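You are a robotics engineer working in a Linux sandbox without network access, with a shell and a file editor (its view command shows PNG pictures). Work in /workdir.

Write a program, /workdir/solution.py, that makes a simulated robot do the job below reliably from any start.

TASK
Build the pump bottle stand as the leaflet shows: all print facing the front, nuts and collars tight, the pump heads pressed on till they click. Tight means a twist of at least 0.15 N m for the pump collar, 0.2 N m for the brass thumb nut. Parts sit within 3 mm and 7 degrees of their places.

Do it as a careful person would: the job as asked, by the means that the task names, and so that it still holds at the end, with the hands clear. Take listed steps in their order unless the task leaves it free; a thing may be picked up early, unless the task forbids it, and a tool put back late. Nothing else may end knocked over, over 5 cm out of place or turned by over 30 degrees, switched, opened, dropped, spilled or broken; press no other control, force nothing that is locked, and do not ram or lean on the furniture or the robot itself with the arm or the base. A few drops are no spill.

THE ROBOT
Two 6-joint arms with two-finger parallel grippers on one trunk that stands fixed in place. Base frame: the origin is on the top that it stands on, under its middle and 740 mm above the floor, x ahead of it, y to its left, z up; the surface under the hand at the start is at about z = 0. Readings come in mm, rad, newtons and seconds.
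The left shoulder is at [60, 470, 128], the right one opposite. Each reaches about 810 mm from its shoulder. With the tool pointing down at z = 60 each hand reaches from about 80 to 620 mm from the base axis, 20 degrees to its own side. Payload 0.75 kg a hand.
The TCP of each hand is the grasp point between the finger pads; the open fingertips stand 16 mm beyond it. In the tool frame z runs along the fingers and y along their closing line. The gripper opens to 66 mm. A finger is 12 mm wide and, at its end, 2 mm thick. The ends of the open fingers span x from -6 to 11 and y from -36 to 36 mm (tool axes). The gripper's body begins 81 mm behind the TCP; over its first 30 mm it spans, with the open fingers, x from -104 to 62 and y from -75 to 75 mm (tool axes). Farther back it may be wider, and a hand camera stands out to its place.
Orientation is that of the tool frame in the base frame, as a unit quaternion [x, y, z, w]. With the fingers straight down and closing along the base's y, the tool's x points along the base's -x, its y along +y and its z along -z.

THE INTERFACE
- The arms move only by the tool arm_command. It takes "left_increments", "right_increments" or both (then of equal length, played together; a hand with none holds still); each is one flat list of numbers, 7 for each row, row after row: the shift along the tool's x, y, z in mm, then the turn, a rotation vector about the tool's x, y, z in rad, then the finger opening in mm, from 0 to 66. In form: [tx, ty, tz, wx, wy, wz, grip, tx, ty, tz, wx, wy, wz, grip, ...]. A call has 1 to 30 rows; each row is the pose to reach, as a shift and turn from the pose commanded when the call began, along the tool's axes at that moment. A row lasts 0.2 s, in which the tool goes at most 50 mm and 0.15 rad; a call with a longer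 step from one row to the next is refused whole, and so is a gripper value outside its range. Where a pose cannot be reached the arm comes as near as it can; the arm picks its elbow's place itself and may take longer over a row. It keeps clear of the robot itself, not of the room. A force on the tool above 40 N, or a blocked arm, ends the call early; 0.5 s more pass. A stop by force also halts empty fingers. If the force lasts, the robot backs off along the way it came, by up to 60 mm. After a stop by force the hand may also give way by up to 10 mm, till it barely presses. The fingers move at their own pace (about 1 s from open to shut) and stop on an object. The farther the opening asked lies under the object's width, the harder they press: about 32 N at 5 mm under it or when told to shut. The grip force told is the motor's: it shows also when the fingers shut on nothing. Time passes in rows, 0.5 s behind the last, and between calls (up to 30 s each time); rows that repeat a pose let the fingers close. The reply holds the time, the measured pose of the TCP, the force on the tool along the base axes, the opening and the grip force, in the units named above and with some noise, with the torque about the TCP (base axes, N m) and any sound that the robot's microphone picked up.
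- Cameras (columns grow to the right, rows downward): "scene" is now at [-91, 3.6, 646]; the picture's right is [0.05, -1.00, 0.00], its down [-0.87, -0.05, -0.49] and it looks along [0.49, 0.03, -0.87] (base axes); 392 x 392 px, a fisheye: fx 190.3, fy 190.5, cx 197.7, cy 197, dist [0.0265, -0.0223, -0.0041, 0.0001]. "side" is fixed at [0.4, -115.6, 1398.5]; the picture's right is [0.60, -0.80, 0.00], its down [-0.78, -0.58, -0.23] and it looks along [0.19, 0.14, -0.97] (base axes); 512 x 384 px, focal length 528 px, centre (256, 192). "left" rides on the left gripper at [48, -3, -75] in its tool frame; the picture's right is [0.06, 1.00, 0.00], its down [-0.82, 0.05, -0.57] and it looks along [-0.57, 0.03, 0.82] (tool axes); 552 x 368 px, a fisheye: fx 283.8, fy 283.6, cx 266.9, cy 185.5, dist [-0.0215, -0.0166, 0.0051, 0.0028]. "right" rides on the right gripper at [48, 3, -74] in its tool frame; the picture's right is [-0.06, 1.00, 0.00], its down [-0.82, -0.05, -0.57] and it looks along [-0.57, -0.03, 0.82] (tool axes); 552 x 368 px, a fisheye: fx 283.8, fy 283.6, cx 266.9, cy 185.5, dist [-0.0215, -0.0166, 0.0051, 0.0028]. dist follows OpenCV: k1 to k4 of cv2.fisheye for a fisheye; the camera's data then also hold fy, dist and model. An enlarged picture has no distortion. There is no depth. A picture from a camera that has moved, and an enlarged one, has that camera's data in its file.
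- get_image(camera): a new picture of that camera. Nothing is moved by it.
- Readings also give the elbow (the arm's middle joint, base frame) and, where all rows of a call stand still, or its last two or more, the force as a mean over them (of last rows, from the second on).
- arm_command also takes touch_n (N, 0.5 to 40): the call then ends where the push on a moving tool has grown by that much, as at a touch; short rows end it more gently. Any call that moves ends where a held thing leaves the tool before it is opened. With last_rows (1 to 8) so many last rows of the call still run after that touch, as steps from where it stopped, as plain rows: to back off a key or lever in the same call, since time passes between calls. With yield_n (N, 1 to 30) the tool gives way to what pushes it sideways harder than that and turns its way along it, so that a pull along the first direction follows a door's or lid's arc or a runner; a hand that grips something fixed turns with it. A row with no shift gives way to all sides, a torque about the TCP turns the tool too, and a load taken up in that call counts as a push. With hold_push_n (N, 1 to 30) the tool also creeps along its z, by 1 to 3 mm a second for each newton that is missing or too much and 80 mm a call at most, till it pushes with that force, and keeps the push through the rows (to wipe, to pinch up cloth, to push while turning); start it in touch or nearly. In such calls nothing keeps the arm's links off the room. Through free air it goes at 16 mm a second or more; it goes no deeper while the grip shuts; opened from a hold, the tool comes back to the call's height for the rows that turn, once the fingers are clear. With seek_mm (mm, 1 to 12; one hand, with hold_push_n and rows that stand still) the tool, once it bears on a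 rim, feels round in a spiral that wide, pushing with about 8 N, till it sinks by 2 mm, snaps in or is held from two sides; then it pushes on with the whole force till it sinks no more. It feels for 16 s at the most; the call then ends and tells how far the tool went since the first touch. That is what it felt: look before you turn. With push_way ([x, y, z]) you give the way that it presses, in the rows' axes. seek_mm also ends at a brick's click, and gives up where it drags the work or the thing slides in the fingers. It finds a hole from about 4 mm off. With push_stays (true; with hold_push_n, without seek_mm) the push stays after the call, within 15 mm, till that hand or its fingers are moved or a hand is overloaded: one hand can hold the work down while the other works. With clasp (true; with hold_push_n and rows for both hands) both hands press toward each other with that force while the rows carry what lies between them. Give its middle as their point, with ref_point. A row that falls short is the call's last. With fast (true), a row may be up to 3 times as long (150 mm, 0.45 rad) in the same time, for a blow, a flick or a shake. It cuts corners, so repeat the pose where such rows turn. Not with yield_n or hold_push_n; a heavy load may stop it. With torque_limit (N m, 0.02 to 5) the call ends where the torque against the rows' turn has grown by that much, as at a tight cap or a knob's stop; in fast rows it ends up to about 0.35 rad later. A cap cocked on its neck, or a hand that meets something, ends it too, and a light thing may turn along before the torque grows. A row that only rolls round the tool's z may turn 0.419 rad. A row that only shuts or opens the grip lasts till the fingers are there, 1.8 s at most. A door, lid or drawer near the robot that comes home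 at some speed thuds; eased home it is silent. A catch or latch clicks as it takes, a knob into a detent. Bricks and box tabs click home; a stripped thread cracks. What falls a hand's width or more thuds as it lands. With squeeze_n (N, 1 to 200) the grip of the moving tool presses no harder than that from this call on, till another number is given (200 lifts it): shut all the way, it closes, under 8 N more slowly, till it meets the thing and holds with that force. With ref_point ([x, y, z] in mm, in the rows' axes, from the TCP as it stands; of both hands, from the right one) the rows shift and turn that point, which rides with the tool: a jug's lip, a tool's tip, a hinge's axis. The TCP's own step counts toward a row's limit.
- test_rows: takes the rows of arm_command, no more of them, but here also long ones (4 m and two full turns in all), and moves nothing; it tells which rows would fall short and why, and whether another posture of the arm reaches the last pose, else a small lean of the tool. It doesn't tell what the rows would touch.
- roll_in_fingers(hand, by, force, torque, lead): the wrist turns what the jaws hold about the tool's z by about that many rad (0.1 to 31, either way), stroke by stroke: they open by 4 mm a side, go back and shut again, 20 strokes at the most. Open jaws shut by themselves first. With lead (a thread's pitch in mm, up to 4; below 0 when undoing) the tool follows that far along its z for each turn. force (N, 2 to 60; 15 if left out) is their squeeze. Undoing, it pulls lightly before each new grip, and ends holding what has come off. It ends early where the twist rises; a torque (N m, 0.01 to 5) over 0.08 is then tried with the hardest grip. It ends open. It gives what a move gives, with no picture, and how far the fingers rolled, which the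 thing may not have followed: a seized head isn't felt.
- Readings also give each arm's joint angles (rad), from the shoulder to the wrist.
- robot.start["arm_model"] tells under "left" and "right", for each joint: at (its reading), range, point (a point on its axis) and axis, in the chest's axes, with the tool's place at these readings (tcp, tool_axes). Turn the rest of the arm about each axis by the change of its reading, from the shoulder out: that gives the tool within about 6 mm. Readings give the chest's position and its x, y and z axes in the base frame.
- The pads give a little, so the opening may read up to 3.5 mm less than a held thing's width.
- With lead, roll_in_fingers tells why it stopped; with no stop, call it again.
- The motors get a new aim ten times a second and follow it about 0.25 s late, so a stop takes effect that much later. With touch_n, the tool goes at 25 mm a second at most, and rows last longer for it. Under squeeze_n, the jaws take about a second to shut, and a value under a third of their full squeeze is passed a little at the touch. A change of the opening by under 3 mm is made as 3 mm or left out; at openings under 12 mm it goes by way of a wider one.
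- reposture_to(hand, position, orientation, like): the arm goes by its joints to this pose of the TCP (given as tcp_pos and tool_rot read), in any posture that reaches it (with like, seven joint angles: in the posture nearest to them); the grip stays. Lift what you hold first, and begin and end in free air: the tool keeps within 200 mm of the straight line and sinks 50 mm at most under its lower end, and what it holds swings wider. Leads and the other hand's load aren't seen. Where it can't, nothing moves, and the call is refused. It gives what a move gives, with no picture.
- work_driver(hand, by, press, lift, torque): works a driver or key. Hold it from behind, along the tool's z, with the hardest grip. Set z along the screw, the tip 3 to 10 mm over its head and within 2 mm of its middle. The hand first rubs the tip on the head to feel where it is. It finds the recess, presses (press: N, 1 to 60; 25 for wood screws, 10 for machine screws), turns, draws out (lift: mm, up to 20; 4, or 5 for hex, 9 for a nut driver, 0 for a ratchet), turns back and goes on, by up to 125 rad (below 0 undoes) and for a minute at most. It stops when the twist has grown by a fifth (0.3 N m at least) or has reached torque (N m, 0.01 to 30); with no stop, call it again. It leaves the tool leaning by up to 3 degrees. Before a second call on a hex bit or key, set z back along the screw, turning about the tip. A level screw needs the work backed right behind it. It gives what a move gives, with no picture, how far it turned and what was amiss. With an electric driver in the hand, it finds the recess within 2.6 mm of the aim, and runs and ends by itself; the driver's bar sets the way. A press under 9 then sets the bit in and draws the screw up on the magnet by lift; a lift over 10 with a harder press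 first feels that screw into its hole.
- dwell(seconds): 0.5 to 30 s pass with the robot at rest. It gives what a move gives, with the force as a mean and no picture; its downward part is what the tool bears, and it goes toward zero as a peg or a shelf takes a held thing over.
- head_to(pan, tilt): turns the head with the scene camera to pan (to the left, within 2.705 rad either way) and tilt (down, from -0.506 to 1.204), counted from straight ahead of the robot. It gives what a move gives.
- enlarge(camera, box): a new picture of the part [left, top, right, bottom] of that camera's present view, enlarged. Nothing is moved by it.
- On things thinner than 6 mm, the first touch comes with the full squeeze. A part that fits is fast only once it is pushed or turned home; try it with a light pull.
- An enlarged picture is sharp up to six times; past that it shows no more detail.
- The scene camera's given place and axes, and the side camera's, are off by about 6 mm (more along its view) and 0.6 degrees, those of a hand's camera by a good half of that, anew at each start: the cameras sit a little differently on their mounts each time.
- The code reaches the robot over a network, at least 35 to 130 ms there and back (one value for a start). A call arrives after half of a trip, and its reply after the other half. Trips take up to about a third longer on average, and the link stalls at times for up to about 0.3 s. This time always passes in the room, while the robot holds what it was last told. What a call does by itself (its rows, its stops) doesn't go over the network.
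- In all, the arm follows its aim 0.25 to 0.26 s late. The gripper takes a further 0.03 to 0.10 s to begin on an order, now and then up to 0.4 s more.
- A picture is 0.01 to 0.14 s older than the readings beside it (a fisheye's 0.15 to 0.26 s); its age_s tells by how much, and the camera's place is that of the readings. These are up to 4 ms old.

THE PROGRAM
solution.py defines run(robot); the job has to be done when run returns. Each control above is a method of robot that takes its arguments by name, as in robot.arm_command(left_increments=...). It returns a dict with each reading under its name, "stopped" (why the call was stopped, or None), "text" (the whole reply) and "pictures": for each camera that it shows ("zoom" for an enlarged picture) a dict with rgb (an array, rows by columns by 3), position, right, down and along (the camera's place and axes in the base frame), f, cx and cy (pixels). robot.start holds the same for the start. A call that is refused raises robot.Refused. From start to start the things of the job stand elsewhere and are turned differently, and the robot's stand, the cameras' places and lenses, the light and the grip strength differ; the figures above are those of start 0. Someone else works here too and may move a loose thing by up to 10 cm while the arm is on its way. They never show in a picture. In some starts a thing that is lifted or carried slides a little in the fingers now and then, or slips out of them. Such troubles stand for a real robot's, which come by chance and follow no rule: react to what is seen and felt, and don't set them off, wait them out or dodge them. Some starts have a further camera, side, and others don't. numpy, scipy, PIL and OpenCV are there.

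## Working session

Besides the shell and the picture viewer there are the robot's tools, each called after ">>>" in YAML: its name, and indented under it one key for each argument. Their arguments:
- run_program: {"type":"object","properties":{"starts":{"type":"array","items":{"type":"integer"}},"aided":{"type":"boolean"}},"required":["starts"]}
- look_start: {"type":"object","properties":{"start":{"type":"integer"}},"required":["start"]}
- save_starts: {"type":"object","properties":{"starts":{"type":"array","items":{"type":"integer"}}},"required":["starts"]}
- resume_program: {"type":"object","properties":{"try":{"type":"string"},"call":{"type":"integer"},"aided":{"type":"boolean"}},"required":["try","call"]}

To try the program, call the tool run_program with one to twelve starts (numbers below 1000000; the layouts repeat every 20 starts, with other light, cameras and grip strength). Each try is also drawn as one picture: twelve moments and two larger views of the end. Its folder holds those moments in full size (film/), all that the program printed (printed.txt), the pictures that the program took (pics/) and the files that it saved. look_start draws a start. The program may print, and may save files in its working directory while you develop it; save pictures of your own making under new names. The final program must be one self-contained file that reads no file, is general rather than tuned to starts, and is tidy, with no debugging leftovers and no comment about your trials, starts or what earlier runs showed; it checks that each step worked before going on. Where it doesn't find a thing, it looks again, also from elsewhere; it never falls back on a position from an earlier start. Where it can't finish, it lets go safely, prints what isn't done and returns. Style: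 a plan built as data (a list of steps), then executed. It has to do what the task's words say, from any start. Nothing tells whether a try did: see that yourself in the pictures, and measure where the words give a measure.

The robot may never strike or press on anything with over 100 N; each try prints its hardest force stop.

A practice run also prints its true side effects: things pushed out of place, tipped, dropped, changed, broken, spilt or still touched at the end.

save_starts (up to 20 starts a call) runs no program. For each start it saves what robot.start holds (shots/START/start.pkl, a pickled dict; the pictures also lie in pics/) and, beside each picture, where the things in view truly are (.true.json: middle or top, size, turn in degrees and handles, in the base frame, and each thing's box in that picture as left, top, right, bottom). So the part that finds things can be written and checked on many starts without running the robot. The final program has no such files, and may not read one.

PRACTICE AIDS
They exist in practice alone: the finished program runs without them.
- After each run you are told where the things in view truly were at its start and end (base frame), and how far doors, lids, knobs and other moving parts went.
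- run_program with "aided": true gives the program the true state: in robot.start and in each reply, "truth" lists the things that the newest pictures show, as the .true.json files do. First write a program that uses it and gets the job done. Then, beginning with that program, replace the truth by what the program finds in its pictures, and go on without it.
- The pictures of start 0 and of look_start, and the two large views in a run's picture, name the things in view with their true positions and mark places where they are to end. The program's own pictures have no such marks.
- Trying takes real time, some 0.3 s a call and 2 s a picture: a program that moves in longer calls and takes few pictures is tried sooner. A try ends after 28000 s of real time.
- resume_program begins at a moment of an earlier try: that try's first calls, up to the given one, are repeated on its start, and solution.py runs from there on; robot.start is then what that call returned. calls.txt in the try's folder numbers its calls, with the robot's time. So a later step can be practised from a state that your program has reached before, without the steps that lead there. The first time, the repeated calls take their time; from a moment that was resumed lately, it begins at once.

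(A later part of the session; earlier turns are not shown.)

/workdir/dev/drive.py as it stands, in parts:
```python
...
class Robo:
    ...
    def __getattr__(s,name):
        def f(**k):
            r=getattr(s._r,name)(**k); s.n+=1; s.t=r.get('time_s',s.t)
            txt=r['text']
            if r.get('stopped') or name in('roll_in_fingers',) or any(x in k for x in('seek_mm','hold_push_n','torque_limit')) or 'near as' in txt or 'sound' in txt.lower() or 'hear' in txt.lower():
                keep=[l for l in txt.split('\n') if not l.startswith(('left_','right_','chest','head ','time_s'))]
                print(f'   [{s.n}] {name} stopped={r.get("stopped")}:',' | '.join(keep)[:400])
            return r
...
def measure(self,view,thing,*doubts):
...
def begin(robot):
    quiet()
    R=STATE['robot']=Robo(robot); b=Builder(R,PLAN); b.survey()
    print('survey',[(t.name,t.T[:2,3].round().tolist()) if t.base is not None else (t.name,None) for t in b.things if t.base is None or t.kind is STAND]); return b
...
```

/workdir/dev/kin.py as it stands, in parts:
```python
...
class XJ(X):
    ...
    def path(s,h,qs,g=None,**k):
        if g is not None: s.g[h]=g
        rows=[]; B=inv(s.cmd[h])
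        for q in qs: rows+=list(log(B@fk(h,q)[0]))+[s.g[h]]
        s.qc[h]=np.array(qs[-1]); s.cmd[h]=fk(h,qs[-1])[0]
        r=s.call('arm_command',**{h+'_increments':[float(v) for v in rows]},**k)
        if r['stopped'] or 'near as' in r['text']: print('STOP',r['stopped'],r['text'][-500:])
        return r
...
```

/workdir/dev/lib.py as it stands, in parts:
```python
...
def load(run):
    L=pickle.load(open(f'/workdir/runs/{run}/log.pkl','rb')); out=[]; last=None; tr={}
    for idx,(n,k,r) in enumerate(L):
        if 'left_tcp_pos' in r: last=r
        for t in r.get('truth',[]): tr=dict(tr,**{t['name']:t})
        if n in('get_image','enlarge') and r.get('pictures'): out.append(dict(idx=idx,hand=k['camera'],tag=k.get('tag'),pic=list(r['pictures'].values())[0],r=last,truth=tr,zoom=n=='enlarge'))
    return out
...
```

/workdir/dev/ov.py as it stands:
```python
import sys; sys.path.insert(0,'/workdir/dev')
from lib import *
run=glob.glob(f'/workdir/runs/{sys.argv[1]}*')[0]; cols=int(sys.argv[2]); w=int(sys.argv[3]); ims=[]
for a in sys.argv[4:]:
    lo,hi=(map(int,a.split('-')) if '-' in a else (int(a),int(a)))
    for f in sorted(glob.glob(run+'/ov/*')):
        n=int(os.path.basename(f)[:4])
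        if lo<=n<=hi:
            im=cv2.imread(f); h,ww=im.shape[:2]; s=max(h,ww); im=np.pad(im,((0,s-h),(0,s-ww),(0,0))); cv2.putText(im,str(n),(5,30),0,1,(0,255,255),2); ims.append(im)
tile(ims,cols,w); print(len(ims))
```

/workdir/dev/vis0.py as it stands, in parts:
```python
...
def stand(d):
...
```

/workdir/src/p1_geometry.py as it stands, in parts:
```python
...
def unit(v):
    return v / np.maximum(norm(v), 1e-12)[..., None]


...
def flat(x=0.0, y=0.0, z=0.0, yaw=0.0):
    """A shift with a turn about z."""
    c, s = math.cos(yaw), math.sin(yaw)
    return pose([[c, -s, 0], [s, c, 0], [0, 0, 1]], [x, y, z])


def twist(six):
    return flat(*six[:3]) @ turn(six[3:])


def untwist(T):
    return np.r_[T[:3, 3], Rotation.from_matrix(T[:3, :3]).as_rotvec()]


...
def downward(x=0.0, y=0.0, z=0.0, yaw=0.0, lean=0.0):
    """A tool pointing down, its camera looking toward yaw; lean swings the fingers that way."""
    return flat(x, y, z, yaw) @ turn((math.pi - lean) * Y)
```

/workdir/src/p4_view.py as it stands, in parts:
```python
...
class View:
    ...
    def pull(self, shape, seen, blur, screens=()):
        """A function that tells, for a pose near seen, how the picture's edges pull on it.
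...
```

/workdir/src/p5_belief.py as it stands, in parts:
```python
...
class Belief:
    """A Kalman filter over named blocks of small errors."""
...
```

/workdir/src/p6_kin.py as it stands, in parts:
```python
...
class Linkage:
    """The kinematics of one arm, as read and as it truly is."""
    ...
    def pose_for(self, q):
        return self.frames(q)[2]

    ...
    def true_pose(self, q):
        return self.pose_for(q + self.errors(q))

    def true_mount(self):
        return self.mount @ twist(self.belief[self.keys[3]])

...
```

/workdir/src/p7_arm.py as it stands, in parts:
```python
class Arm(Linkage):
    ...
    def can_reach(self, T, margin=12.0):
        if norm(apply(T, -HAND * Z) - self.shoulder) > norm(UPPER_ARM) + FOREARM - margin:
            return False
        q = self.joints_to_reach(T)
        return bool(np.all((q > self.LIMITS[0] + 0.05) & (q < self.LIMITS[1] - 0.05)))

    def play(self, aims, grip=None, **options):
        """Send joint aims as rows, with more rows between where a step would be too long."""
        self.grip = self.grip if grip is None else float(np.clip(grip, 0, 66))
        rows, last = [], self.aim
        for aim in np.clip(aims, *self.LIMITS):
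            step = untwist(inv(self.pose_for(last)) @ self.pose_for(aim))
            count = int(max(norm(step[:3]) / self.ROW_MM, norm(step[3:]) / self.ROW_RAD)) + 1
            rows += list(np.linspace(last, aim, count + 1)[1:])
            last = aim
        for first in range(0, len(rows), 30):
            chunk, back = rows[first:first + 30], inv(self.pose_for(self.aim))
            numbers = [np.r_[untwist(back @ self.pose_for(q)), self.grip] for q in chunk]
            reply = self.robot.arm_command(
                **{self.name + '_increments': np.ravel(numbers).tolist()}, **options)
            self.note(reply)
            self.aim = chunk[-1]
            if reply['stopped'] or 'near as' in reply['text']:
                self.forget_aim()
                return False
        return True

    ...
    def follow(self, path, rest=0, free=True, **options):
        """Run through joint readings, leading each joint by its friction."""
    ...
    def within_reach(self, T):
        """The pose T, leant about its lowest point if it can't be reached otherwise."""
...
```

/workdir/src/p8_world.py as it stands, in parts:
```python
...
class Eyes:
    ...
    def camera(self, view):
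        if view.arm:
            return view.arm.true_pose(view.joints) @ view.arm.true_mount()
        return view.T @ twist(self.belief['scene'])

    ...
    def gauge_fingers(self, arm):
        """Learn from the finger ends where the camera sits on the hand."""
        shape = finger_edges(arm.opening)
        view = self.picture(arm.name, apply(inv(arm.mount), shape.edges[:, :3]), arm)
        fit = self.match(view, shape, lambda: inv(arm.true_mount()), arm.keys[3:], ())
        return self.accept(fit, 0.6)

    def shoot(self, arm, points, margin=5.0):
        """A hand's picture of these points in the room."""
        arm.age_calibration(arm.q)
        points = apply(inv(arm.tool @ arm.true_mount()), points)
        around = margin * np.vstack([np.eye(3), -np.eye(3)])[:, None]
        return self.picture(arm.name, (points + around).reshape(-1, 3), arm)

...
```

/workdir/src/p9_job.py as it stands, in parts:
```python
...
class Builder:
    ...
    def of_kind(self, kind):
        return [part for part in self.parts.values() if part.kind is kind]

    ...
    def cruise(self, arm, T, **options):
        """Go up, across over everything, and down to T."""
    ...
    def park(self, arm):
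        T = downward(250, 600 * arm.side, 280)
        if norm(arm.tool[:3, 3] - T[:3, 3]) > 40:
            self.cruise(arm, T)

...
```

```bash
cd /workdir; ls shots | tr '\n' ' '; python3 - <<'EOF'
import json,glob,numpy as np
for s in range(20):
    for d in (f'shots/{s}',f'shots/{s+20}',f'shots/{s+100}'):
        fs=glob.glob(d+'/pics/*.true.json')
        if fs: break
    T={}
    for f in fs:
        j=json.load(open(f))
        for t in (j if isinstance(j,list) else j.get('things',j)):
            T[(t['name'],tuple(np.round(t['middle'][:2])))]=t
    print(s,' '.join(f"{k[0][:2]}{k[0].split()[-1][:2]}({k[1][0]:.0f},{k[1][1]:.0f},{t.get('turn_deg',t.get('turn',0)):.0f})" for k,t in T.items() if 'sign' in k[0] or k[0].endswith('bottle') or 'bar' in k[0]))
EOF
cat > solution.py <<'EOF'
import sys; sys.path.insert(0,'/workdir/dev')
from drive import *
def run(robot):
    a=Arm('left',Belief(),robot)
    def test(T,show=False):
        r=robot.test_rows(left_increments=np.r_[untwist(inv(a.pose_for(a.aim))@T),58].tolist())
        if show: print(r.keys(),r['text'])
        return 'body' in r['text'], r['text']
    test(downward(207,403,33,0,15*DEG),True); test(downward(307,403,33,0,15*DEG),True)
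    import pickle; L=[]
    for yaw,lean in ((0,15),(0,0),(90,0),(-90,0),(180,0),(45,0),(-45,0)):
        for y in (330,400,470):
            lo,hi=80,330
            for _ in range(6):
                m=(lo+hi)/2; bad,txt=test(downward(m,y,33,yaw*DEG,lean*DEG)); L.append((m,y,yaw,lean,txt))
                if 'short' in txt and 'row 1' in txt: lo=m
                else: hi=m
            print(yaw,lean,y,round(hi))
    pickle.dump(L,open('L.pkl','wb'))
EOF
```

```text
0 1 10 11 12 13 14 15 16 17 18 19 2 3 4 5 6 7 8 9 Traceback (most recent call last):
  File "<stdin>", line 10, in <module>
KeyError: 'middle'
```

>>> run_program:
  starts: [103]

```text
start 103: the program ran to its end; ended at 9 s after 128 calls; force stops 0; side effects: none; picture: runs/021_start103/film.png
truly, at the start (base frame, mm): bottle stand middle [258.0, 15.0, 62.0], turned -86.0 degrees; shampoo bottle middle [383.0, 330.0, 65.0], turned -91.0 degrees; shampoo sign middle [207.0, 263.0, 17.0], turned -91.0 degrees; pump body middle [390.0, -200.0, 72.0], turned -90.0 degrees; conditioner bottle middle [382.0, 246.0, 65.0], turned -91.0 degrees; conditioner sign middle [209.0, 403.0, 17.0], turned -91.0 degrees; pump body middle [390.0, -270.0, 72.0], turned -90.0 degrees; body wash bottle middle [385.0, 414.0, 65.0], turned -91.0 degrees; body wash sign middle [208.0, 333.0, 17.0], turned -91.0 degrees; pump body middle [390.0, -340.0, 72.0], turned -90.0 degrees; locking bar middle [283.0, 332.0, 18.0], turned -91.0 degrees; pump collar middle [255.0, -200.0, 13.0], turned -90.0 degrees; pump head middle [314.0, -200.0, 17.0], turned -90.0 degrees; pump collar middle [255.0, -270.0, 13.0], turned -90.0 degrees; pump head middle [314.0, -270.0, 17.0], turned -90.0 degrees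; pump collar middle [255.0, -340.0, 13.0], turned -90.0 degrees
truly, at the end (base frame, mm): bottle stand middle [258.0, 15.0, 62.0], turned -86.0 degrees; shampoo bottle middle [383.0, 330.0, 65.0], turned -91.0 degrees; shampoo sign middle [207.0, 263.0, 17.0], turned -91.0 degrees; pump body middle [390.0, -200.0, 72.0], turned -90.0 degrees; conditioner bottle middle [382.0, 246.0, 65.0], turned -91.0 degrees; conditioner sign middle [209.0, 403.0, 17.0], turned -91.0 degrees; pump body middle [390.0, -270.0, 72.0], turned -90.0 degrees; body wash bottle middle [385.0, 414.0, 65.0], turned -91.0 degrees; body wash sign middle [208.0, 333.0, 17.0], turned -91.0 degrees; pump body middle [390.0, -340.0, 72.0], turned -90.0 degrees; locking bar middle [283.0, 332.0, 18.0], turned -91.0 degrees; pump collar middle [255.0, -200.0, 13.0], turned -90.0 degrees; pump head middle [314.0, -200.0, 17.0], turned -90.0 degrees; pump collar middle [255.0, -270.0, 13.0], turned -90.0 degrees; pump head middle [314.0, -270.0, 17.0], turned -90.0 degrees; pump collar middle [255.0, -340.0, 13.0], turned -90.0 degrees
dict_keys(['stopped', 'text', 'every row is in reach', 'pictures']) every row is in reach
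dict_keys(['stopped', 'text', 'every row is in reach', 'pictures']) every row is in reach
0 15 330 178
0 15 400 209
0 15 470 209
0 0 330 162
0 0 400 197
0 0 470 197
90 0 330 84
90 0 400 225
90 0 470 228
-90 0 330 84
-90 0 400 225
-90 0 470 232
180 0 330 330
180 0 400 330
180 0 470 330
45 0 330 162
45 0 400 225
45 0 470 232
-45 0 330 119
-45 0 400 185
-45 0 470 228
```

```bash
cd /workdir; python3 - <<'EOF'
import json,glob,numpy as np,pickle,collections
L=pickle.load(open('runs/021_start103/L.pkl','rb'))
import re
c=collections.Counter(re.sub(r'[-\d.]+','#',t[4]) for t in L)
for k,v in c.items(): print(v,k)
print([t for t in L if 'body' in t[4]][0])
j=json.load(open(glob.glob('shots/0/pics/*scene.true.json')[0])); print(str(j)[:400])
EOF
```

```text
69 every row is in reach
33 left hand would fall short: row # (row #: the arm would meet the robot's body; short by # mm and # rad; no clear posture reaches the last pose from here; it does with the tool turned by [#, #, #] rad about the base axes)
6 left hand would fall short: row # (row #: the arm would meet the robot's body; short by # mm and # rad; no clear posture reaches the last pose from here)
12 left hand would fall short: row # (row #: joint # at its end (# is at the shoulder); short by # mm and # rad; another posture of the arm reaches the last pose)
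6 left hand would fall short: row # (row #: joint # at its end (# is at the shoulder); short by # mm and # rad; no clear posture reaches the last pose from here; it does with the tool turned by [#, #, #] rad about the base axes)
(142.5, 330, 0, 15, "left hand would fall short: row 1 (row 1: the arm would meet the robot's body; short by 19.0 mm and 0.017 rad; no clear posture reaches the last pose from here; it does with the tool turned by [0.349, 0.367, 0.087] rad about the base axes)")
{'time_s': 0.0, 'things': [{'name': 'bottle stand', 'centre': [267.0, 8.0, 62.0], 'size': [260.0, 96.0, 124.0], 'yaw': 158.0, 'tilt': 0, 'foot_top_z': [0.0, 124.0], 'box': [175, 156, 225, 232]}, {'name': 'shampoo bottle', 'centre': [380.0, 325.0, 65.0], 'size': [44.0, 44.0, 122.0], 'yaw': -93.0, 'tilt': 0, 'foot_top_z': [4.0, 126.0], 'box': [116, 151, 136, 177]}, {'name': 'shampoo sign', 'centre':
```

```bash
cd /workdir; python3 - <<'EOF'
import json,glob,numpy as np
for s in range(20):
    T={}
    for f in glob.glob(f'shots/{s}/pics/*.true.json'):
        for t in json.load(open(f))['things']: T[(t['name'],tuple(np.round(t['centre'][:2])))]=t
    print(s,' '.join(f"{k[0].split()[-1][:2]}({k[1][0]:.0f},{k[1][1]:.0f},{t['yaw']:.0f})" for k,t in sorted(T.items(),key=lambda kv:kv[0][0].split()[-1]) if 'sign' in k[0] or k[0].endswith('bottle') or 'bar' in k[0]), '| R', ' '.join(f"{k[0].split()[-1][:2]}({k[1][0]:.0f},{k[1][1]:.0f})" for k,t in T.items() if 'collar' in k[0] and (k[1][1]==min(q[1][1] for q in T if 'collar' in q[0]))))
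EOF
```

```text
0 ba(280,331,-93) bo(380,325,-93) bo(375,241,-93) bo(385,409,-93) si(201,266,-93) si(209,406,-93) si(205,336,-93) | R co(260,-327)
1 ba(293,379,-90) bo(400,385,72) bo(396,267,171) bo(393,462,-90) si(217,309,-90) si(218,449,-90) si(218,379,-90) | R co(305,-290)
2 ba(297,232,-83) bo(396,245,-83) bo(389,177,-83) bo(386,328,-83) si(232,153,-83) si(214,292,-83) si(223,223,-83) | R co(305,-440)
3 ba(283,332,-91) bo(383,330,-91) bo(382,246,-91) bo(385,414,-91) si(207,263,-91) si(209,403,-91) si(208,333,-91) | R co(255,-340)
4 ba(325,325,-90) bo(425,325,-90) bo(426,261,22) bo(425,409,-90) si(250,255,-90) si(250,395,-90) si(250,325,-90) | R co(305,-340)
5 ba(295,326,-88) bo(408,341,-71) bo(398,245,-88) bo(393,413,-88) si(223,253,-88) si(218,393,-88) si(220,323,-88) | R co(305,-340)
6 ba(313,328,-91) bo(413,327,-91) bo(412,243,-91) bo(415,411,-91) si(237,260,-91) si(239,399,-91) si(238,329,-91) | R co(305,-340)
7 ba(308,331,-93) bo(408,325,-93) bo(403,241,-93) bo(413,409,-93) si(229,265,-93) si(237,405,-93) si(233,335,-93) | R co(305,-340)
8 ba(306,328,-89) bo(388,331,111) bo(417,225,-33) bo(405,413,-89) si(231,257,-89) si(230,397,-89) si(231,327,-89) | R co(305,-340)
9 ba(317,318,-92) bo(417,315,-92) bo(403,228,83) bo(419,399,-92) si(240,251,-92) si(244,391,-92) si(242,321,-92) | R co(305,-340)
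10 ba(332,337,-91) bo(432,336,-91) bo(431,252,-91) bo(433,420,-91) si(256,268,-91) si(258,408,-91) si(257,338,-91) | R co(305,-340)
11 ba(325,325,-90) bo(440,342,147) bo(425,241,-90) bo(425,409,-90) si(250,255,-90) si(250,395,-90) si(250,325,-90) | R co(305,-340)
12 ba(305,321,-90) bo(405,322,-90) bo(399,253,-156) bo(405,406,-90) si(231,251,-90) si(230,391,-90) si(230,321,-90) | R co(310,-324)
13 ba(316,346,-83) bo(415,358,-83) bo(426,275,-83) bo(405,442,-83) si(251,266,-83) si(233,405,-83) si(242,336,-83) | R co(305,-340)
14 ba(325,325,-90) bo(425,325,-90) bo(425,241,-90) bo(425,409,-90) si(250,255,-90) si(250,395,-90) si(250,325,-90) | R co(305,-340)
15 ba(330,375,-87) bo(430,381,-87) bo(434,297,-87) bo(425,465,-87) si(259,301,-87) si(251,441,-87) si(255,371,-87) | R co(305,-290)
16 ba(315,320,-87) bo(408,347,-152) bo(420,242,-87) bo(410,410,-87) si(244,246,-87) si(236,386,-87) si(240,316,-87) | R co(305,-340)
17 ba(320,339,-84) bo(420,328,5) bo(428,266,-84) bo(410,433,-84) si(253,261,-84) si(237,400,-84) si(245,330,-84) | R co(305,-340)
18 ba(325,275,-90) bo(425,275,-90) bo(425,191,-90) bo(425,359,-90) si(250,205,-90) si(250,345,-90) si(250,275,-90) | R co(305,-390)
19 ba(313,325,-83) bo(413,336,-83) bo(422,253,-83) bo(403,420,-83) si(247,247,-83) si(231,386,-83) si(239,316,-83) | R co(305,-340)
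```

```bash
cd /workdir; cat dev/kin.py dev/ba.py | cut -c1-240; ls runs/00[5-9]* runs/01[0-2]* | head -60 | tr '\n' ' '
```

```text
from vis0 import *
AX=np.array([[0,0,1],[0,1,0],[0,1,0],[0,0,1],[0,1,0],[0,0,1.]])
def chain(side):
    sg=1 if side=='left' else -1; o=np.array([60,470.*sg,128])
    pts=o+np.array([[0,0,0],[0,0,0],[59.55,0,300],[59.55,0,500],[59.55,0,600],[59.55,0,704.7]])
    ax=AX.copy(); ax[[0,3,5]]*=np.array([-sg,-sg,-sg])[:,None]
    return pts,ax,pose(np.eye(3),o+[59.55,0,799.7])
def fk(side,q):
    pts,ax,M=chain(side); T=np.eye(4); W=[]; Ts=[]
    for p,a,t in zip(pts,ax,q):
        w=T[:3,:3]@a; W.append(np.r_[np.cross(app(T,p),w),w])
        R=Rot.from_rotvec(a*t).as_matrix(); T=T@pose(R,p-R@p); Ts.append(T)
    return T@M,np.array(W).T,Ts
def ik(side,T,q=None):
    sg=1 if side=='left' else -1
    d=T[:3,3]-199.7*T[:3,2]-[60,470*sg,128]; az=np.arctan2(d[1],d[0]); r=np.hypot(d[0],d[1]); L1=np.hypot(59.55,300); D=np.hypot(r,d[2])
    lean=np.arctan2(r,d[2]); a=np.arccos((L1*L1+D*D-300**2)/(2*L1*D)); b=np.arccos((300**2+D*D-L1*L1)/(600*D))
    q2=lean-a-np.arctan2(59.55,300); fore=lean+b
    e=(Rot.from_euler('ZY',[az,fore]).inv()*Rot.from_matrix(T[:3,:3])).as_euler('ZYZ')
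    return np.array([-sg*az,q2,fore-q2,-sg*e[0],e[1],-sg*e[2]])
def q6(r,h): return np.delete(r[h+'_joint angles'],2)
def mount(side):
    sg=1 if side=='left' else -1
    u,_,vt=np.linalg.svd(np.array([[.0597*sg,.9982,0],[-.8166,.0489*sg,-.5751],[-.5741,.0343*sg,.8181]]).T)
    return pose(u@vt,[48.3,-2.9*sg,-75.2])
from x0 import X,down
class XJ(X):
    def __init__(s,robot):
        X.__init__(s,robot); s.qc={h:ik(h,s.cmd[h],q6(s.r,h)) for h in s.cmd}
    def path(s,h,qs,g=None,**k):
        if g is not None: s.g[h]=g
        rows=[]; B=inv(s.cmd[h])
        for q in qs: rows+=list(log(B@fk(h,q)[0]))+[s.g[h]]
        s.qc[h]=np.array(qs[-1]); s.cmd[h]=fk(h,qs[-1])[0]
        r=s.call('arm_command',**{h+'_increments':[float(v) for v in rows]},**k)
        if r['stopped'] or 'near as' in r['text']: print('STOP',r['stopped'],r['text'][-500:])
        return r
    def goq(s,h,q,g=None,hold=1,v=30,**k):
        q0=s.qc[h]; n=max(1,math.ceil(np.linalg.norm(fk(h,q)[0][:3,3]-s.cmd[h][:3,3])/v),math.ceil(abs(q-q0).sum()/.14)); n=min(n,30-hold)
        return s.path(h,[q0+(q-q0)*i/n for i in list(range(1,n+1))+[n]*hold],g,**k)
    def goT(s,h,T,g=None,hold=1,**k):
        q=s.qc[h].copy()
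        q=ik(h,T,q); q[5]=(q[5]+np.pi)%(2*np.pi)-np.pi
        return s.goq(h,q,g,hold,**k)
from vis0 import *
def bundle(items,make,d,free,iters=6,sig=.7,R=3,intr=False,prior=(15,.1),verbose=True,mask=True,pw=1/9):
    """items: list of dict(view,CO); refines dims d[free] and poses"""
    d=dict(d); extra=np.zeros(4)
    for it in range(iters):
        S=make(d); Sd=[make({**d,k:d[k]+.02}) for k in free]
        n=len(free)+(4 if intr else 0); A=np.eye(n)*pw; b=np.zeros(n); rs=[]; ws=[]
        for I in items:
            v=I['view']; I['CO'],H,res=fit(v,S,I['CO'],((R,sig),),mask=mask,prior=I.get('prior',prior))
            if res is None: continue
            I['H']=H; I['res']=res; CO=I['CO']; i,Q,uv,m,r,w=res; eye=inv(CO)[:3,3]; u0=v.project(app(CO,Q))
            J=jac(v,app(CO,Q),m); K=np.stack([(m*(v.project(app(CO,s.outline(eye)[0][i]))-u0)).sum(1)/.02 for s in Sd],1)
            if intr:
                tone=S.outline(eye)[4][i]
                K=np.c_[K,(m*(u0-v.c)).sum(1)/100,m,tone]
            pr=I.get('prior',prior); L=np.diag([pr[0]**-2]*3+[pr[1]**-2]*3)*sig**2
            W=w[:,None]; Hi=np.linalg.inv(J.T@(J*W)+L); B=K.T@(J*W)
            A+=K.T@(K*W)-B@Hi@B.T; b+=K.T@(w*r)-B@Hi@(J.T@(w*r)); rs.append(r); ws.append(w)
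        x=np.linalg.solve(A,b)*1.3
        for k,dx in zip(free,x): d[k]+=dx
        r=np.concatenate(rs); w=np.concatenate(ws)
        if verbose and it in(0,iters-1): print(it,'rms',np.sqrt((w*r*r).sum()/w.sum()).round(3),'w',w.mean().round(3),{k:round(float(d[k]),2) for k in free},x[len(free):].round(2))
    if verbose: print('sd',{k:round(float(s),2) for k,s in zip(free,np.sqrt(np.diag(np.linalg.inv(A)))*.4)})
    return d
runs/005_start3: calls.txt film film.png grip-90.png grip0.png grip90.png log.pkl pics printed.txt solution.py  runs/005_start7: calls.txt film film.png grip-90.png grip0.png grip90.png log.pkl pics printed.txt solution.py  runs/006_start14: calls.txt film film.png log.pkl pics printed.txt solution.py  runs/007_start14: calls.txt film film.png log.pkl pics printed.txt solution.py  runs/008_start2: calls.txt film film.png log.pkl pics printed.txt solution.py  runs/009_start2: calls.txt film film.png log.pkl pics printed.txt solution.py  
```

```bash
cd /workdir; sed -i "s/'near as' in reply\['text'\]/'out of reach' in reply['text']/" src/p7_arm.py; sed -i "s/'near as' in txt/'out of reach' in txt/" dev/drive.py
cat > solution.py <<'EOF'
import sys; sys.path.insert(0,'/workdir/dev')
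from drive import *
def run(robot):
    Linkage.WANDER=Linkage.WANDER*3
    b=begin(robot); rng=np.random.default_rng(1); data=[]
    def shot(arm,thing,tag):
        view=b.eyes.shoot(arm,thing.points,15); ok=b.eyes.measure(view,thing)
        data.append(dict(hand=arm.name,thing=thing.name,tag=tag,ok=ok,view=view,q=arm.q,aim=arm.aim,way=arm.way.copy(),seen=inv(b.eyes.camera(view))@thing.T,T=thing.T,
                         screens=b.eyes.screens(view,thing),force=arm.force,raw=arm.reply[arm.name+'_joint angles']))
        view.arm=None; view.light=None; view._maps={}
    for arm in b.arms.values():
        middle=b.stand.T[:3,3]; heading=math.atan2(*(middle-arm.shoulder)[1::-1])
        for i in range(22):
            for _ in range(50):
                swing=(-110+220*((i%11)/10 if i<11 else 1-(i%11)/10)); z=rng.uniform(170,260); lean=rng.uniform(-12,30)
                T=downward(*middle[:2],z,heading+arm.side*swing*DEG,lean*DEG)
                T=flat(*(rng.uniform(-10,90)*unit(arm.shoulder-middle))[:2])@flat(*rng.uniform(-35,35,2))@T@flat(40)
                if arm.can_reach(T): break
            b.cruise(arm,T,grip=66,rest=2)
            if i==0: b.eyes.gauge_fingers(arm)
            shot(arm,b.stand,i)
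            if i in (3,8):
                q=arm.q.copy()
                for s in (1,-1,1):
                    arm.follow([q+s*.04*np.array([1,-1,-1,1,1,1]),q],2); shot(arm,b.stand,(i,s))
        for kind in ((BOTTLE,BAR) if arm.side>0 else (PUMP_HEAD,)):
            for part in b.of_kind(kind):
                for yaw in (-30,30):
                    T=arm.within_reach(downward(*part.T[:2,3],{BOTTLE:180,BAR:160,PUMP_HEAD:120}[kind],yaw*DEG)@flat(40))
                    b.cruise(arm,T,rest=2); shot(arm,part,yaw)
        b.park(arm)
    pickle.dump(data,open('data.pkl','wb'))
EOF
```

```text
(no output)
```

>>> run_program:
  starts: [108,103,105]

```text
start 108: the program ran to its end; ended at 267 s after 165 calls; force stops 0; side effects: none; picture: runs/022_start108/film.png
truly, at the start (base frame, mm): bottle stand middle [331.0, 15.0, 62.0], turned -143.0 degrees; shampoo bottle middle [388.0, 331.0, 65.0], turned 111.0 degrees; shampoo sign middle [231.0, 257.0, 17.0], turned -89.0 degrees; pump body middle [440.0, -200.0, 72.0], turned -90.0 degrees; conditioner bottle middle [417.0, 225.0, 65.0], turned -33.0 degrees; conditioner sign middle [230.0, 397.0, 17.0], turned -89.0 degrees; pump body middle [440.0, -270.0, 72.0], turned -90.0 degrees; body wash bottle middle [405.0, 413.0, 65.0], turned -89.0 degrees; body wash sign middle [231.0, 327.0, 17.0], turned -89.0 degrees; pump body middle [440.0, -340.0, 72.0], turned -90.0 degrees; locking bar middle [306.0, 328.0, 18.0], turned -89.0 degrees; pump collar middle [305.0, -200.0, 13.0], turned -90.0 degrees; pump head middle [364.0, -200.0, 17.0], turned -90.0 degrees; pump collar middle [305.0, -270.0, 13.0], turned -90.0 degrees; pump head middle [364.0, -270.0, 17.0], turned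 -90.0 degrees; pump collar middle [305.0, -340.0, 13.0], turned -90.0 degrees
truly, at the end (base frame, mm): bottle stand middle [331.0, 15.0, 62.0], turned -143.0 degrees; shampoo bottle middle [388.0, 331.0, 65.0], turned 111.0 degrees; shampoo sign middle [231.0, 257.0, 17.0], turned -89.0 degrees; pump body middle [440.0, -200.0, 72.0], turned -90.0 degrees; conditioner bottle middle [417.0, 225.0, 65.0], turned -33.0 degrees; conditioner sign middle [230.0, 397.0, 17.0], turned -89.0 degrees; pump body middle [440.0, -270.0, 72.0], turned -90.0 degrees; body wash bottle middle [405.0, 413.0, 65.0], turned -89.0 degrees; body wash sign middle [231.0, 327.0, 17.0], turned -89.0 degrees; pump body middle [440.0, -340.0, 72.0], turned -90.0 degrees; locking bar middle [306.0, 328.0, 18.0], turned -89.0 degrees; pump collar middle [305.0, -200.0, 13.0], turned -90.0 degrees; pump head middle [364.0, -200.0, 17.0], turned -90.0 degrees; pump collar middle [305.0, -270.0, 13.0], turned -90.0 degrees; pump head middle [364.0, -270.0, 17.0], turned -90.0 degrees; pump collar middle [305.0, -340.0, 13.0], turned -90.0 degrees

start 103: the program ran to its end; ended at 269 s after 165 calls; force stops 0; side effects: none; picture: runs/022_start103/film.png
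truly, at the start (base frame, mm): bottle stand middle [258.0, 15.0, 62.0], turned -86.0 degrees; shampoo bottle middle [383.0, 330.0, 65.0], turned -91.0 degrees; shampoo sign middle [207.0, 263.0, 17.0], turned -91.0 degrees; pump body middle [390.0, -200.0, 72.0], turned -90.0 degrees; conditioner bottle middle [382.0, 246.0, 65.0], turned -91.0 degrees; conditioner sign middle [209.0, 403.0, 17.0], turned -91.0 degrees; pump body middle [390.0, -270.0, 72.0], turned -90.0 degrees; body wash bottle middle [385.0, 414.0, 65.0], turned -91.0 degrees; body wash sign middle [208.0, 333.0, 17.0], turned -91.0 degrees; pump body middle [390.0, -340.0, 72.0], turned -90.0 degrees; locking bar middle [283.0, 332.0, 18.0], turned -91.0 degrees; pump collar middle [255.0, -200.0, 13.0], turned -90.0 degrees; pump head middle [314.0, -200.0, 17.0], turned -90.0 degrees; pump collar middle [255.0, -270.0, 13.0], turned -90.0 degrees; pump head middle [314.0, -270.0, 17.0], turned -90.0 degrees; pump collar middle [255.0, -340.0, 13.0], turned -90.0 degrees
truly, at the end (base frame, mm): bottle stand middle [258.0, 15.0, 62.0], turned -86.0 degrees; shampoo bottle middle [383.0, 330.0, 65.0], turned -91.0 degrees; shampoo sign middle [207.0, 263.0, 17.0], turned -91.0 degrees; pump body middle [390.0, -200.0, 72.0], turned -90.0 degrees; conditioner bottle middle [382.0, 246.0, 65.0], turned -91.0 degrees; conditioner sign middle [209.0, 403.0, 17.0], turned -91.0 degrees; pump body middle [390.0, -270.0, 72.0], turned -90.0 degrees; body wash bottle middle [385.0, 414.0, 65.0], turned -91.0 degrees; body wash sign middle [208.0, 333.0, 17.0], turned -91.0 degrees; pump body middle [390.0, -340.0, 72.0], turned -90.0 degrees; locking bar middle [283.0, 332.0, 18.0], turned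 -91.0 degrees; pump collar middle [255.0, -200.0, 13.0], turned -90.0 degrees; pump head middle [314.0, -200.0, 17.0], turned -90.0 degrees; pump collar middle [255.0, -270.0, 13.0], turned -90.0 degrees; pump head middle [314.0, -270.0, 17.0], turned -90.0 degrees; pump collar middle [255.0, -340.0, 13.0], turned -90.0 degrees

start 105: the program ran to its end; ended at 269 s after 166 calls; force stops 0; side effects: none; picture: runs/022_start105/film.png
truly, at the start (base frame, mm): bottle stand middle [297.0, 18.0, 62.0], turned -61.0 degrees; shampoo bottle middle [408.0, 341.0, 65.0], turned -71.0 degrees; shampoo sign middle [223.0, 253.0, 17.0], turned -88.0 degrees; pump body middle [440.0, -200.0, 72.0], turned -90.0 degrees; conditioner bottle middle [398.0, 245.0, 65.0], turned -88.0 degrees; conditioner sign middle [218.0, 393.0, 17.0], turned -88.0 degrees; pump body middle [440.0, -270.0, 72.0], turned -90.0 degrees; body wash bottle middle [393.0, 413.0, 65.0], turned -88.0 degrees; body wash sign middle [220.0, 323.0, 17.0], turned -88.0 degrees; pump body middle [440.0, -340.0, 72.0], turned -90.0 degrees; locking bar middle [295.0, 326.0, 18.0], turned -88.0 degrees; pump collar middle [305.0, -200.0, 13.0], turned -90.0 degrees; pump head middle [364.0, -200.0, 17.0], turned -90.0 degrees; pump collar middle [305.0, -270.0, 13.0], turned -90.0 degrees; pump head middle [364.0, -270.0, 17.0], turned -90.0 degrees; pump collar middle [305.0, -340.0, 13.0], turned -90.0 degrees
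truly, at the end (base frame, mm): bottle stand middle [297.0, 18.0, 62.0], turned -61.0 degrees; shampoo bottle middle [408.0, 341.0, 65.0], turned -71.0 degrees; shampoo sign middle [223.0, 253.0, 17.0], turned -88.0 degrees; pump body middle [440.0, -200.0, 72.0], turned -90.0 degrees; conditioner bottle middle [398.0, 245.0, 65.0], turned -88.0 degrees; conditioner sign middle [218.0, 393.0, 17.0], turned -88.0 degrees; pump body middle [440.0, -270.0, 72.0], turned -90.0 degrees; body wash bottle middle [393.0, 413.0, 65.0], turned -88.0 degrees; body wash sign middle [220.0, 323.0, 17.0], turned -88.0 degrees; pump body middle [440.0, -340.0, 72.0], turned -90.0 degrees; locking bar middle [295.0, 326.0, 18.0], turned -88.0 degrees; pump collar middle [305.0, -200.0, 13.0], turned -90.0 degrees; pump head middle [364.0, -200.0, 17.0], turned -90.0 degrees; pump collar middle [305.0, -270.0, 13.0], turned -90.0 degrees; pump head middle [364.0, -270.0, 17.0], turned -90.0 degrees; pump collar middle [305.0, -340.0, 13.0], turned -90.0 degrees
```

```bash
cd /workdir; grep -h "see " runs/022_start108/log.txt | cut -c1-100 | head -40
cat > dev/k1.py <<'EOF'
"""measure each view with a loose prior -> (seen, info) in camera frame"""
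import sys; sys.path.insert(0,'/workdir/dev')
from lib import *
kinds={s.name:s.kind for s in PLAN}
for run in glob.glob('/workdir/runs/022_*'):
    D=pickle.load(open(run+'/data.pkl','rb')); out=[]
    for d in D:
        v=d['view']; v.light=((v.rgb/255.)**2.2).astype(np.float32); S=kinds[d['thing']].shape; T=d['seen']
        if not d['ok']: continue
        L=np.diag([1/5.**2]*3+[1/.05**2]*3)
        for blur in (2.5,1.5,1,.8,.8):
            f=v.pull(S,T,blur,d['screens'])
            for _ in range(5):
                H,g,sh=f(T); T=twist(np.linalg.solve(H+L,g))@T
        out.append({k:d[k] for k in ('hand','thing','tag','q','aim','way','T','force','raw')}|dict(seen=T,H=H,share=sh,camT=v.T))
    pickle.dump(out,open(run+'/meas.pkl','wb')); print(run,len(D),len(out),np.round([o['share'] for o in out],2).min())
EOF
python3 dev/k1.py
```

```text
   [10] see stand: ok 0.99 s3.4 d=[-6.8  2.   2.4] [-1.7 -3.8  2.6]
   [12] see stand: ok 0.99 s1.1 d=[-0.8 -0.1 -0.3] [-0.3 -0.1  0.1]
   [14] see stand: ok 1.00 s0.4 d=[-0.4  0.6  0.5] [ 0.1  0.  -0. ]
   [16] see stand: ok 1.00 s0.6 d=[ 0.2 -0.6 -0.1] [-0.1  0.  -0.1]
   [18] see stand: ok 1.00 s0.8 d=[ 0.1 -0.1 -0.2] [-0.1 -0.1  0.1]
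   [20] see stand: ok 0.99 s0.6 d=[0.  0.2 0.2] [ 0. -0. -0.]
   [22] see stand: ok 0.99 s1.1 d=[-0.4 -0.4 -0.2] [-0.1  0.1 -0. ]
   [24] see stand: ok 0.97 s0.9 d=[ 0.1 -0.4  0.7] [ 0.1  0.  -0. ]
   [26] see stand: ok 0.97 s0.7 d=[-0.7 -0.1  0.8] [0.1 0.  0. ]
   [28] see stand: ok 0.97 s0.5 d=[-0.3  0.3  0.4] [0.  0.1 0.1]
   [30] see stand: ok 0.96 s0.8 d=[ 0.8 -0.2 -0.4] [ 0.   0.  -0.1]
   [33] see stand: ok 0.99 s0.4 d=[ 0.4 -0.  -0.4] [-0.  -0.1  0. ]
   [35] see stand: ok 0.98 s0.8 d=[-0.3 -0.2 -0. ] [-0.  0.  0.]
   [37] see stand: ok 0.98 s0.5 d=[-0.   0.1 -0. ] [ 0. -0.  0.]
   [39] see stand: ok 0.99 s0.4 d=[ 0.1 -0.1 -0.1] [-0. -0. -0.]
   [41] see stand: ok 0.98 s0.5 d=[ 0.1 -0.6 -0.3] [-0.  0.  0.]
   [43] see stand: ok 1.00 s0.9 d=[ 0.3 -0.1  0.4] [ 0.1 -0.   0.1]
   [45] see stand: ok 0.99 s0.9 d=[ 0.2 -0.2 -0.1] [0.1 0.  0. ]
   [48] see stand: ok 0.98 s0.9 d=[ 0.3 -0.3  0.3] [-0.  -0.1  0.1]
   [50] see stand: ok 0.92 s0.5 d=[-0.2 -0.   0.4] [-0.  0. -0.]
   [53] see stand: ok 0.99 s0.6 d=[-0.6 -0.8 -0.4] [-0.1  0.1 -0. ]
   [55] see stand: ok 0.98 s0.6 d=[0.3 0.  0.6] [ 0.1  0.  -0.1]
   [57] see stand: ok 0.99 s0.5 d=[-0.6  0.1  0.1] [0.  0.  0.1]
   [59] see stand: ok 0.99 s0.5 d=[-0.6  0.4  0.1] [ 0.1  0.1 -0.1]
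   [61] see stand: ok 0.98 s0.7 d=[ 0.4 -0.2 -0.3] [-0.1 -0.1 -0.1]
   [63] see stand: ok 0.96 s0.8 d=[-0.2  0.2 -0.7] [-0.1 -0.   0. ]
   [65] see stand: ok 0.99 s0.9 d=[0.3 0.5 0.6] [ 0.  -0.1  0.2]
   [67] see stand: ok 0.98 s0.3 d=[ 0.3  0.2 -0.2] [ 0. -0. -0.]
   [70] see shampoo bottle: FAIL 0.21 s1.8 d=[-0.6  2.  -2.7] [ 0.4  0.3 -0.1]
   [72] see shampoo bottle: FAIL 0.26 s1.4 d=[-5.4 -3.1 -0.6] [-0.1  0.2 -0.3]
   [74] see conditioner bottle: FAIL 0.36 s2.3 d=[ 9.  -0.7  1.3] [-0.3  0.1 -0.1]
   [76] see conditioner bottle: FAIL 0.26 s1.3 d=[ 2.6 -2.2  0.5] [-0.3 -0.2 -0.5]
   [78] see body wash bottle: FAIL 0.24 s2.3 d=[-2.7 -5.4 -1.5] [0.3 0.2 0.8]
   [80] see body wash bottle: FAIL 0.22 s1.0 d=[-0.5  3.  -1.1] [0.2 0.1 0.1]
   [82] see locking bar: FAIL 0.45 s4.6 d=[  3.5 -13.7   5.2] [-1.   0.5  1.9]
   [85] see locking bar: FAIL 0.38 s3.8 d=[  0.1 -10.6   4.1] [-1.   0.3  0. ]
   [90] see stand: ok 0.87 s1.4 d=[ 5.1 -2.1  6.1] [-1.5 -0.8  1.8]
   [92] see stand: ok 0.90 s0.6 d=[-1.1  0.4  0.7] [ 0.1  0.2 -0. ]
   [94] see stand: ok 0.90 s0.5 d=[-0.1 -0.6  0.5] [-0.1  0.1  0. ]
   [96] see stand: ok 0.88 s1.0 d=[-1.3  1.3  0.2] [ 0.1  0.1 -0.1]
/workdir/runs/022_start103 70 70 0.66
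/workdir/runs/022_start108 70 56 0.81
/workdir/runs/022_start105 70 58 0.89
```

```bash
cd /workdir; cat > dev/k2.py <<'EOF'
import sys; sys.path.insert(0,'/workdir/dev')
from lib import *
from scipy.optimize import least_squares
truth={'108':(331,15,-143),'103':(258,15,-86),'105':(297,18,-61)}
for s,(x,y,yaw) in truth.items():
    M=pickle.load(open(f'/workdir/runs/022_start{s}/meas.pkl','rb'))
    for hand in ('left','right'):
        D=[d for d in M if d['hand']==hand and d['thing']=='stand']; B=Belief(); L=Linkage(hand,B)
        for d in D:
            C=np.linalg.inv(d['H']+1e-6*np.eye(6))+np.diag([.15**2]*3+[.001**2]*3); d['W']=np.linalg.cholesky(np.linalg.inv(C)).T
        def res(p,show=False):
            B.mean[B.blocks[L.keys[0]]]=p[:6]; B.mean[B.blocks[L.keys[2]]]=p[6:9]; B.mean[B.blocks[L.keys[3]]]=p[9:15]
            S=flat(x+p[15],y+p[16],p[18],yaw*DEG+p[17]); r=[]; e=[]
            for d in D:
                pred=inv(L.true_pose(d['q'])@L.true_mount())@S; r.append(d['W']@untwist(d['seen']@inv(pred))); e.append(untwist(inv(pred)@d['seen']))
            if show: return np.array(e)
            return np.r_[np.ravel(r),p[:6]/.05,p[6:9]/.02,p[9:12]/5,p[12:15]/.02,p[15:17]/.3,p[17]/.005,p[18]/.1]
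        p=least_squares(res,np.zeros(19),x_scale=np.r_[[.01]*9,[1]*3,[.01]*3,1,1,.01,1]).x; e=res(p,True)
        print(s,hand,'off',(p[:6]*1e3).round(0),'bend',(p[6:9]*1e3).round(0),'mount',p[9:12].round(1),(p[12:15]*1e3).round(0),'rms',e[:,:3].std(0).round(2),(e[:,3:].std(0)/DEG).round(2))
EOF
python3 dev/k2.py; python3 dev/ov.py 022_start108 4 260 70 74 82 85
```

```text
108 left off [-36.   3.   2.  68. -36.  13.] bend [ 2. 18. -1.] mount [-0.9  2.5  7.8] [-2. -2.  2.] rms [0.28 0.3  0.37] [0.22 0.21 0.12]
108 right off [ 16.   2.  12. -26. -24.  16.] bend [ -4.  10. -10.] mount [ 4.  -2.7  1.1] [3. 2. 1.] rms [0.29 0.3  0.41] [0.24 0.25 0.06]
103 left off [-20.   9.   3.  49. -14. -34.] bend [-7. 16.  6.] mount [1.6 1.1 2.8] [-1.  5. -5.] rms [0.3  0.28 0.48] [0.17 0.27 0.13]
103 right off [-15.  20.  -8.  -5.  48.   0.] bend [-17.  14.  17.] mount [2.1 4.7 1. ] [ 1.  2. -1.] rms [0.38 0.4  0.62] [0.28 0.32 0.09]
105 left off [ -4. -26.  25. -47. -53. -59.] bend [ 19.   9. -13.] mount [-0.2  1.4  0.5] [-1.  6. -7.] rms [0.44 0.64 0.67] [0.27 0.33 0.09]
105 right off [-20.  -6.  12.  52.  11.  -0.] bend [-1. -3. -3.] mount [-2.4 -2.9  5.1] [-0. -1.  1.] rms [0.4  0.32 0.47] [0.18 0.16 0.06]
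4
```

View /workdir/pics/t.png

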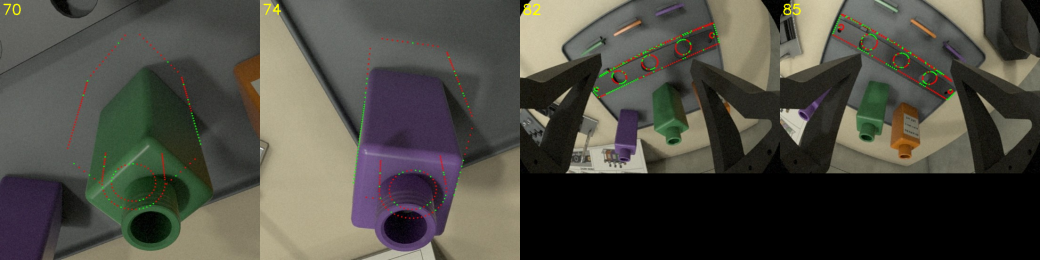

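```bash
cd /workdir; cat dev/d1.py | cut -c1-260; cat runs/013_start108/solution.py | head -30
```

```text
import sys; sys.path.insert(0,'/workdir/dev')
from lib import *
class R: pass
SPEC=[('bottle stand',STAND,'black',0),('locking bar',BAR,'black',15)]+[(f'{n} {k}',K,c,4) for k,K in(('bottle',BOTTLE),('sign',SIGN)) for n,c in(('shampoo','green'),('conditioner','purple'),('body wash','orange'))]+[('pump body',PUMP_BODY,'white',106)]*3+[('n
cam=sys.argv[1]
for s in map(int,sys.argv[2:]):
    run=f'013_start{s}'; r=R(); r.start=pickle.load(open(f'runs/{run}/log.pkl','rb'))[0][2]; tr=r.start['truth']
    views=[View(x['pic']) for x in load(run) if x['hand']==cam and x['zoom']][:3]
    if not views: continue
    B=Belief(); things=[]; E=Eyes(r,B,things); out=[]; t0=time.time()
    acc=E.accept
    def A(fit,share): E.last=fit; return acc(fit,share)
    E.accept=A
    for n,K,c,z in SPEC:
        t=Thing(n,K,B,c); things.append(t); t1=time.time(); E.last=None
        v=E.find(views,t,[flat(z=z)],(3,.3,.1,4))
        if not v: out.append(f'{n}:MISS {E.last and round(E.last.share,2)}'); continue
        cands=[x for x in tr if x['name']==n]; p=apply(t.T,[0,-10.5*(K is PUMP_HEAD),0])
        if cands:
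            x=min(cands,key=lambda x:norm(np.array(x['centre'][:2])-p[:2])); d=norm(np.array(x['centre'][:2])-p[:2]); dy=wrap(yaw_of(t.T)-x['yaw']*DEG,K.period)/DEG if K.period else 0
        else: d=dy=0
        out.append(f'{n.split()[-1][:3]} {E.last.share:.2f}'+(f' BAD {d:.0f} {dy:.0f} {p.round()}' if (d>32 and not(K is PUMP_HEAD and d<100)) or abs(dy)>4 and d<32 else ''))
    print(s,f'{time.time()-t0:.0f}s',' | '.join(out))
import sys; sys.path.insert(0,'/workdir/dev')
from lib import *
from rig import Logged
def run(robot):
    robot=Logged(robot); B=Belief(); arms={h:Arm(h,B,robot) for h in MOUNTS}; things=[]; E=Eyes(robot,B,things)
    try:
        for a in arms.values(): a.restore_aim(a.joints_for(downward(250,600*a.side,280)))
        robot.head_to(pan=0,tilt=1.0); E.lenses['scene']=View(robot.get_image(camera='scene')['pictures']['scene'])
        for c,s in(((300,0,0),200),((330,300,0),210),((330,-300,0),210),((540,0,140),190)):
            for cam in('scene','side'):
                if cam in E.lenses and not(cam=='side' and c[2]): E.picture(cam,apply(inv(E.lenses[cam].T),np.array(c)+s*np.array([X,Y,-X,-Y])))
    finally: robot.save()
```

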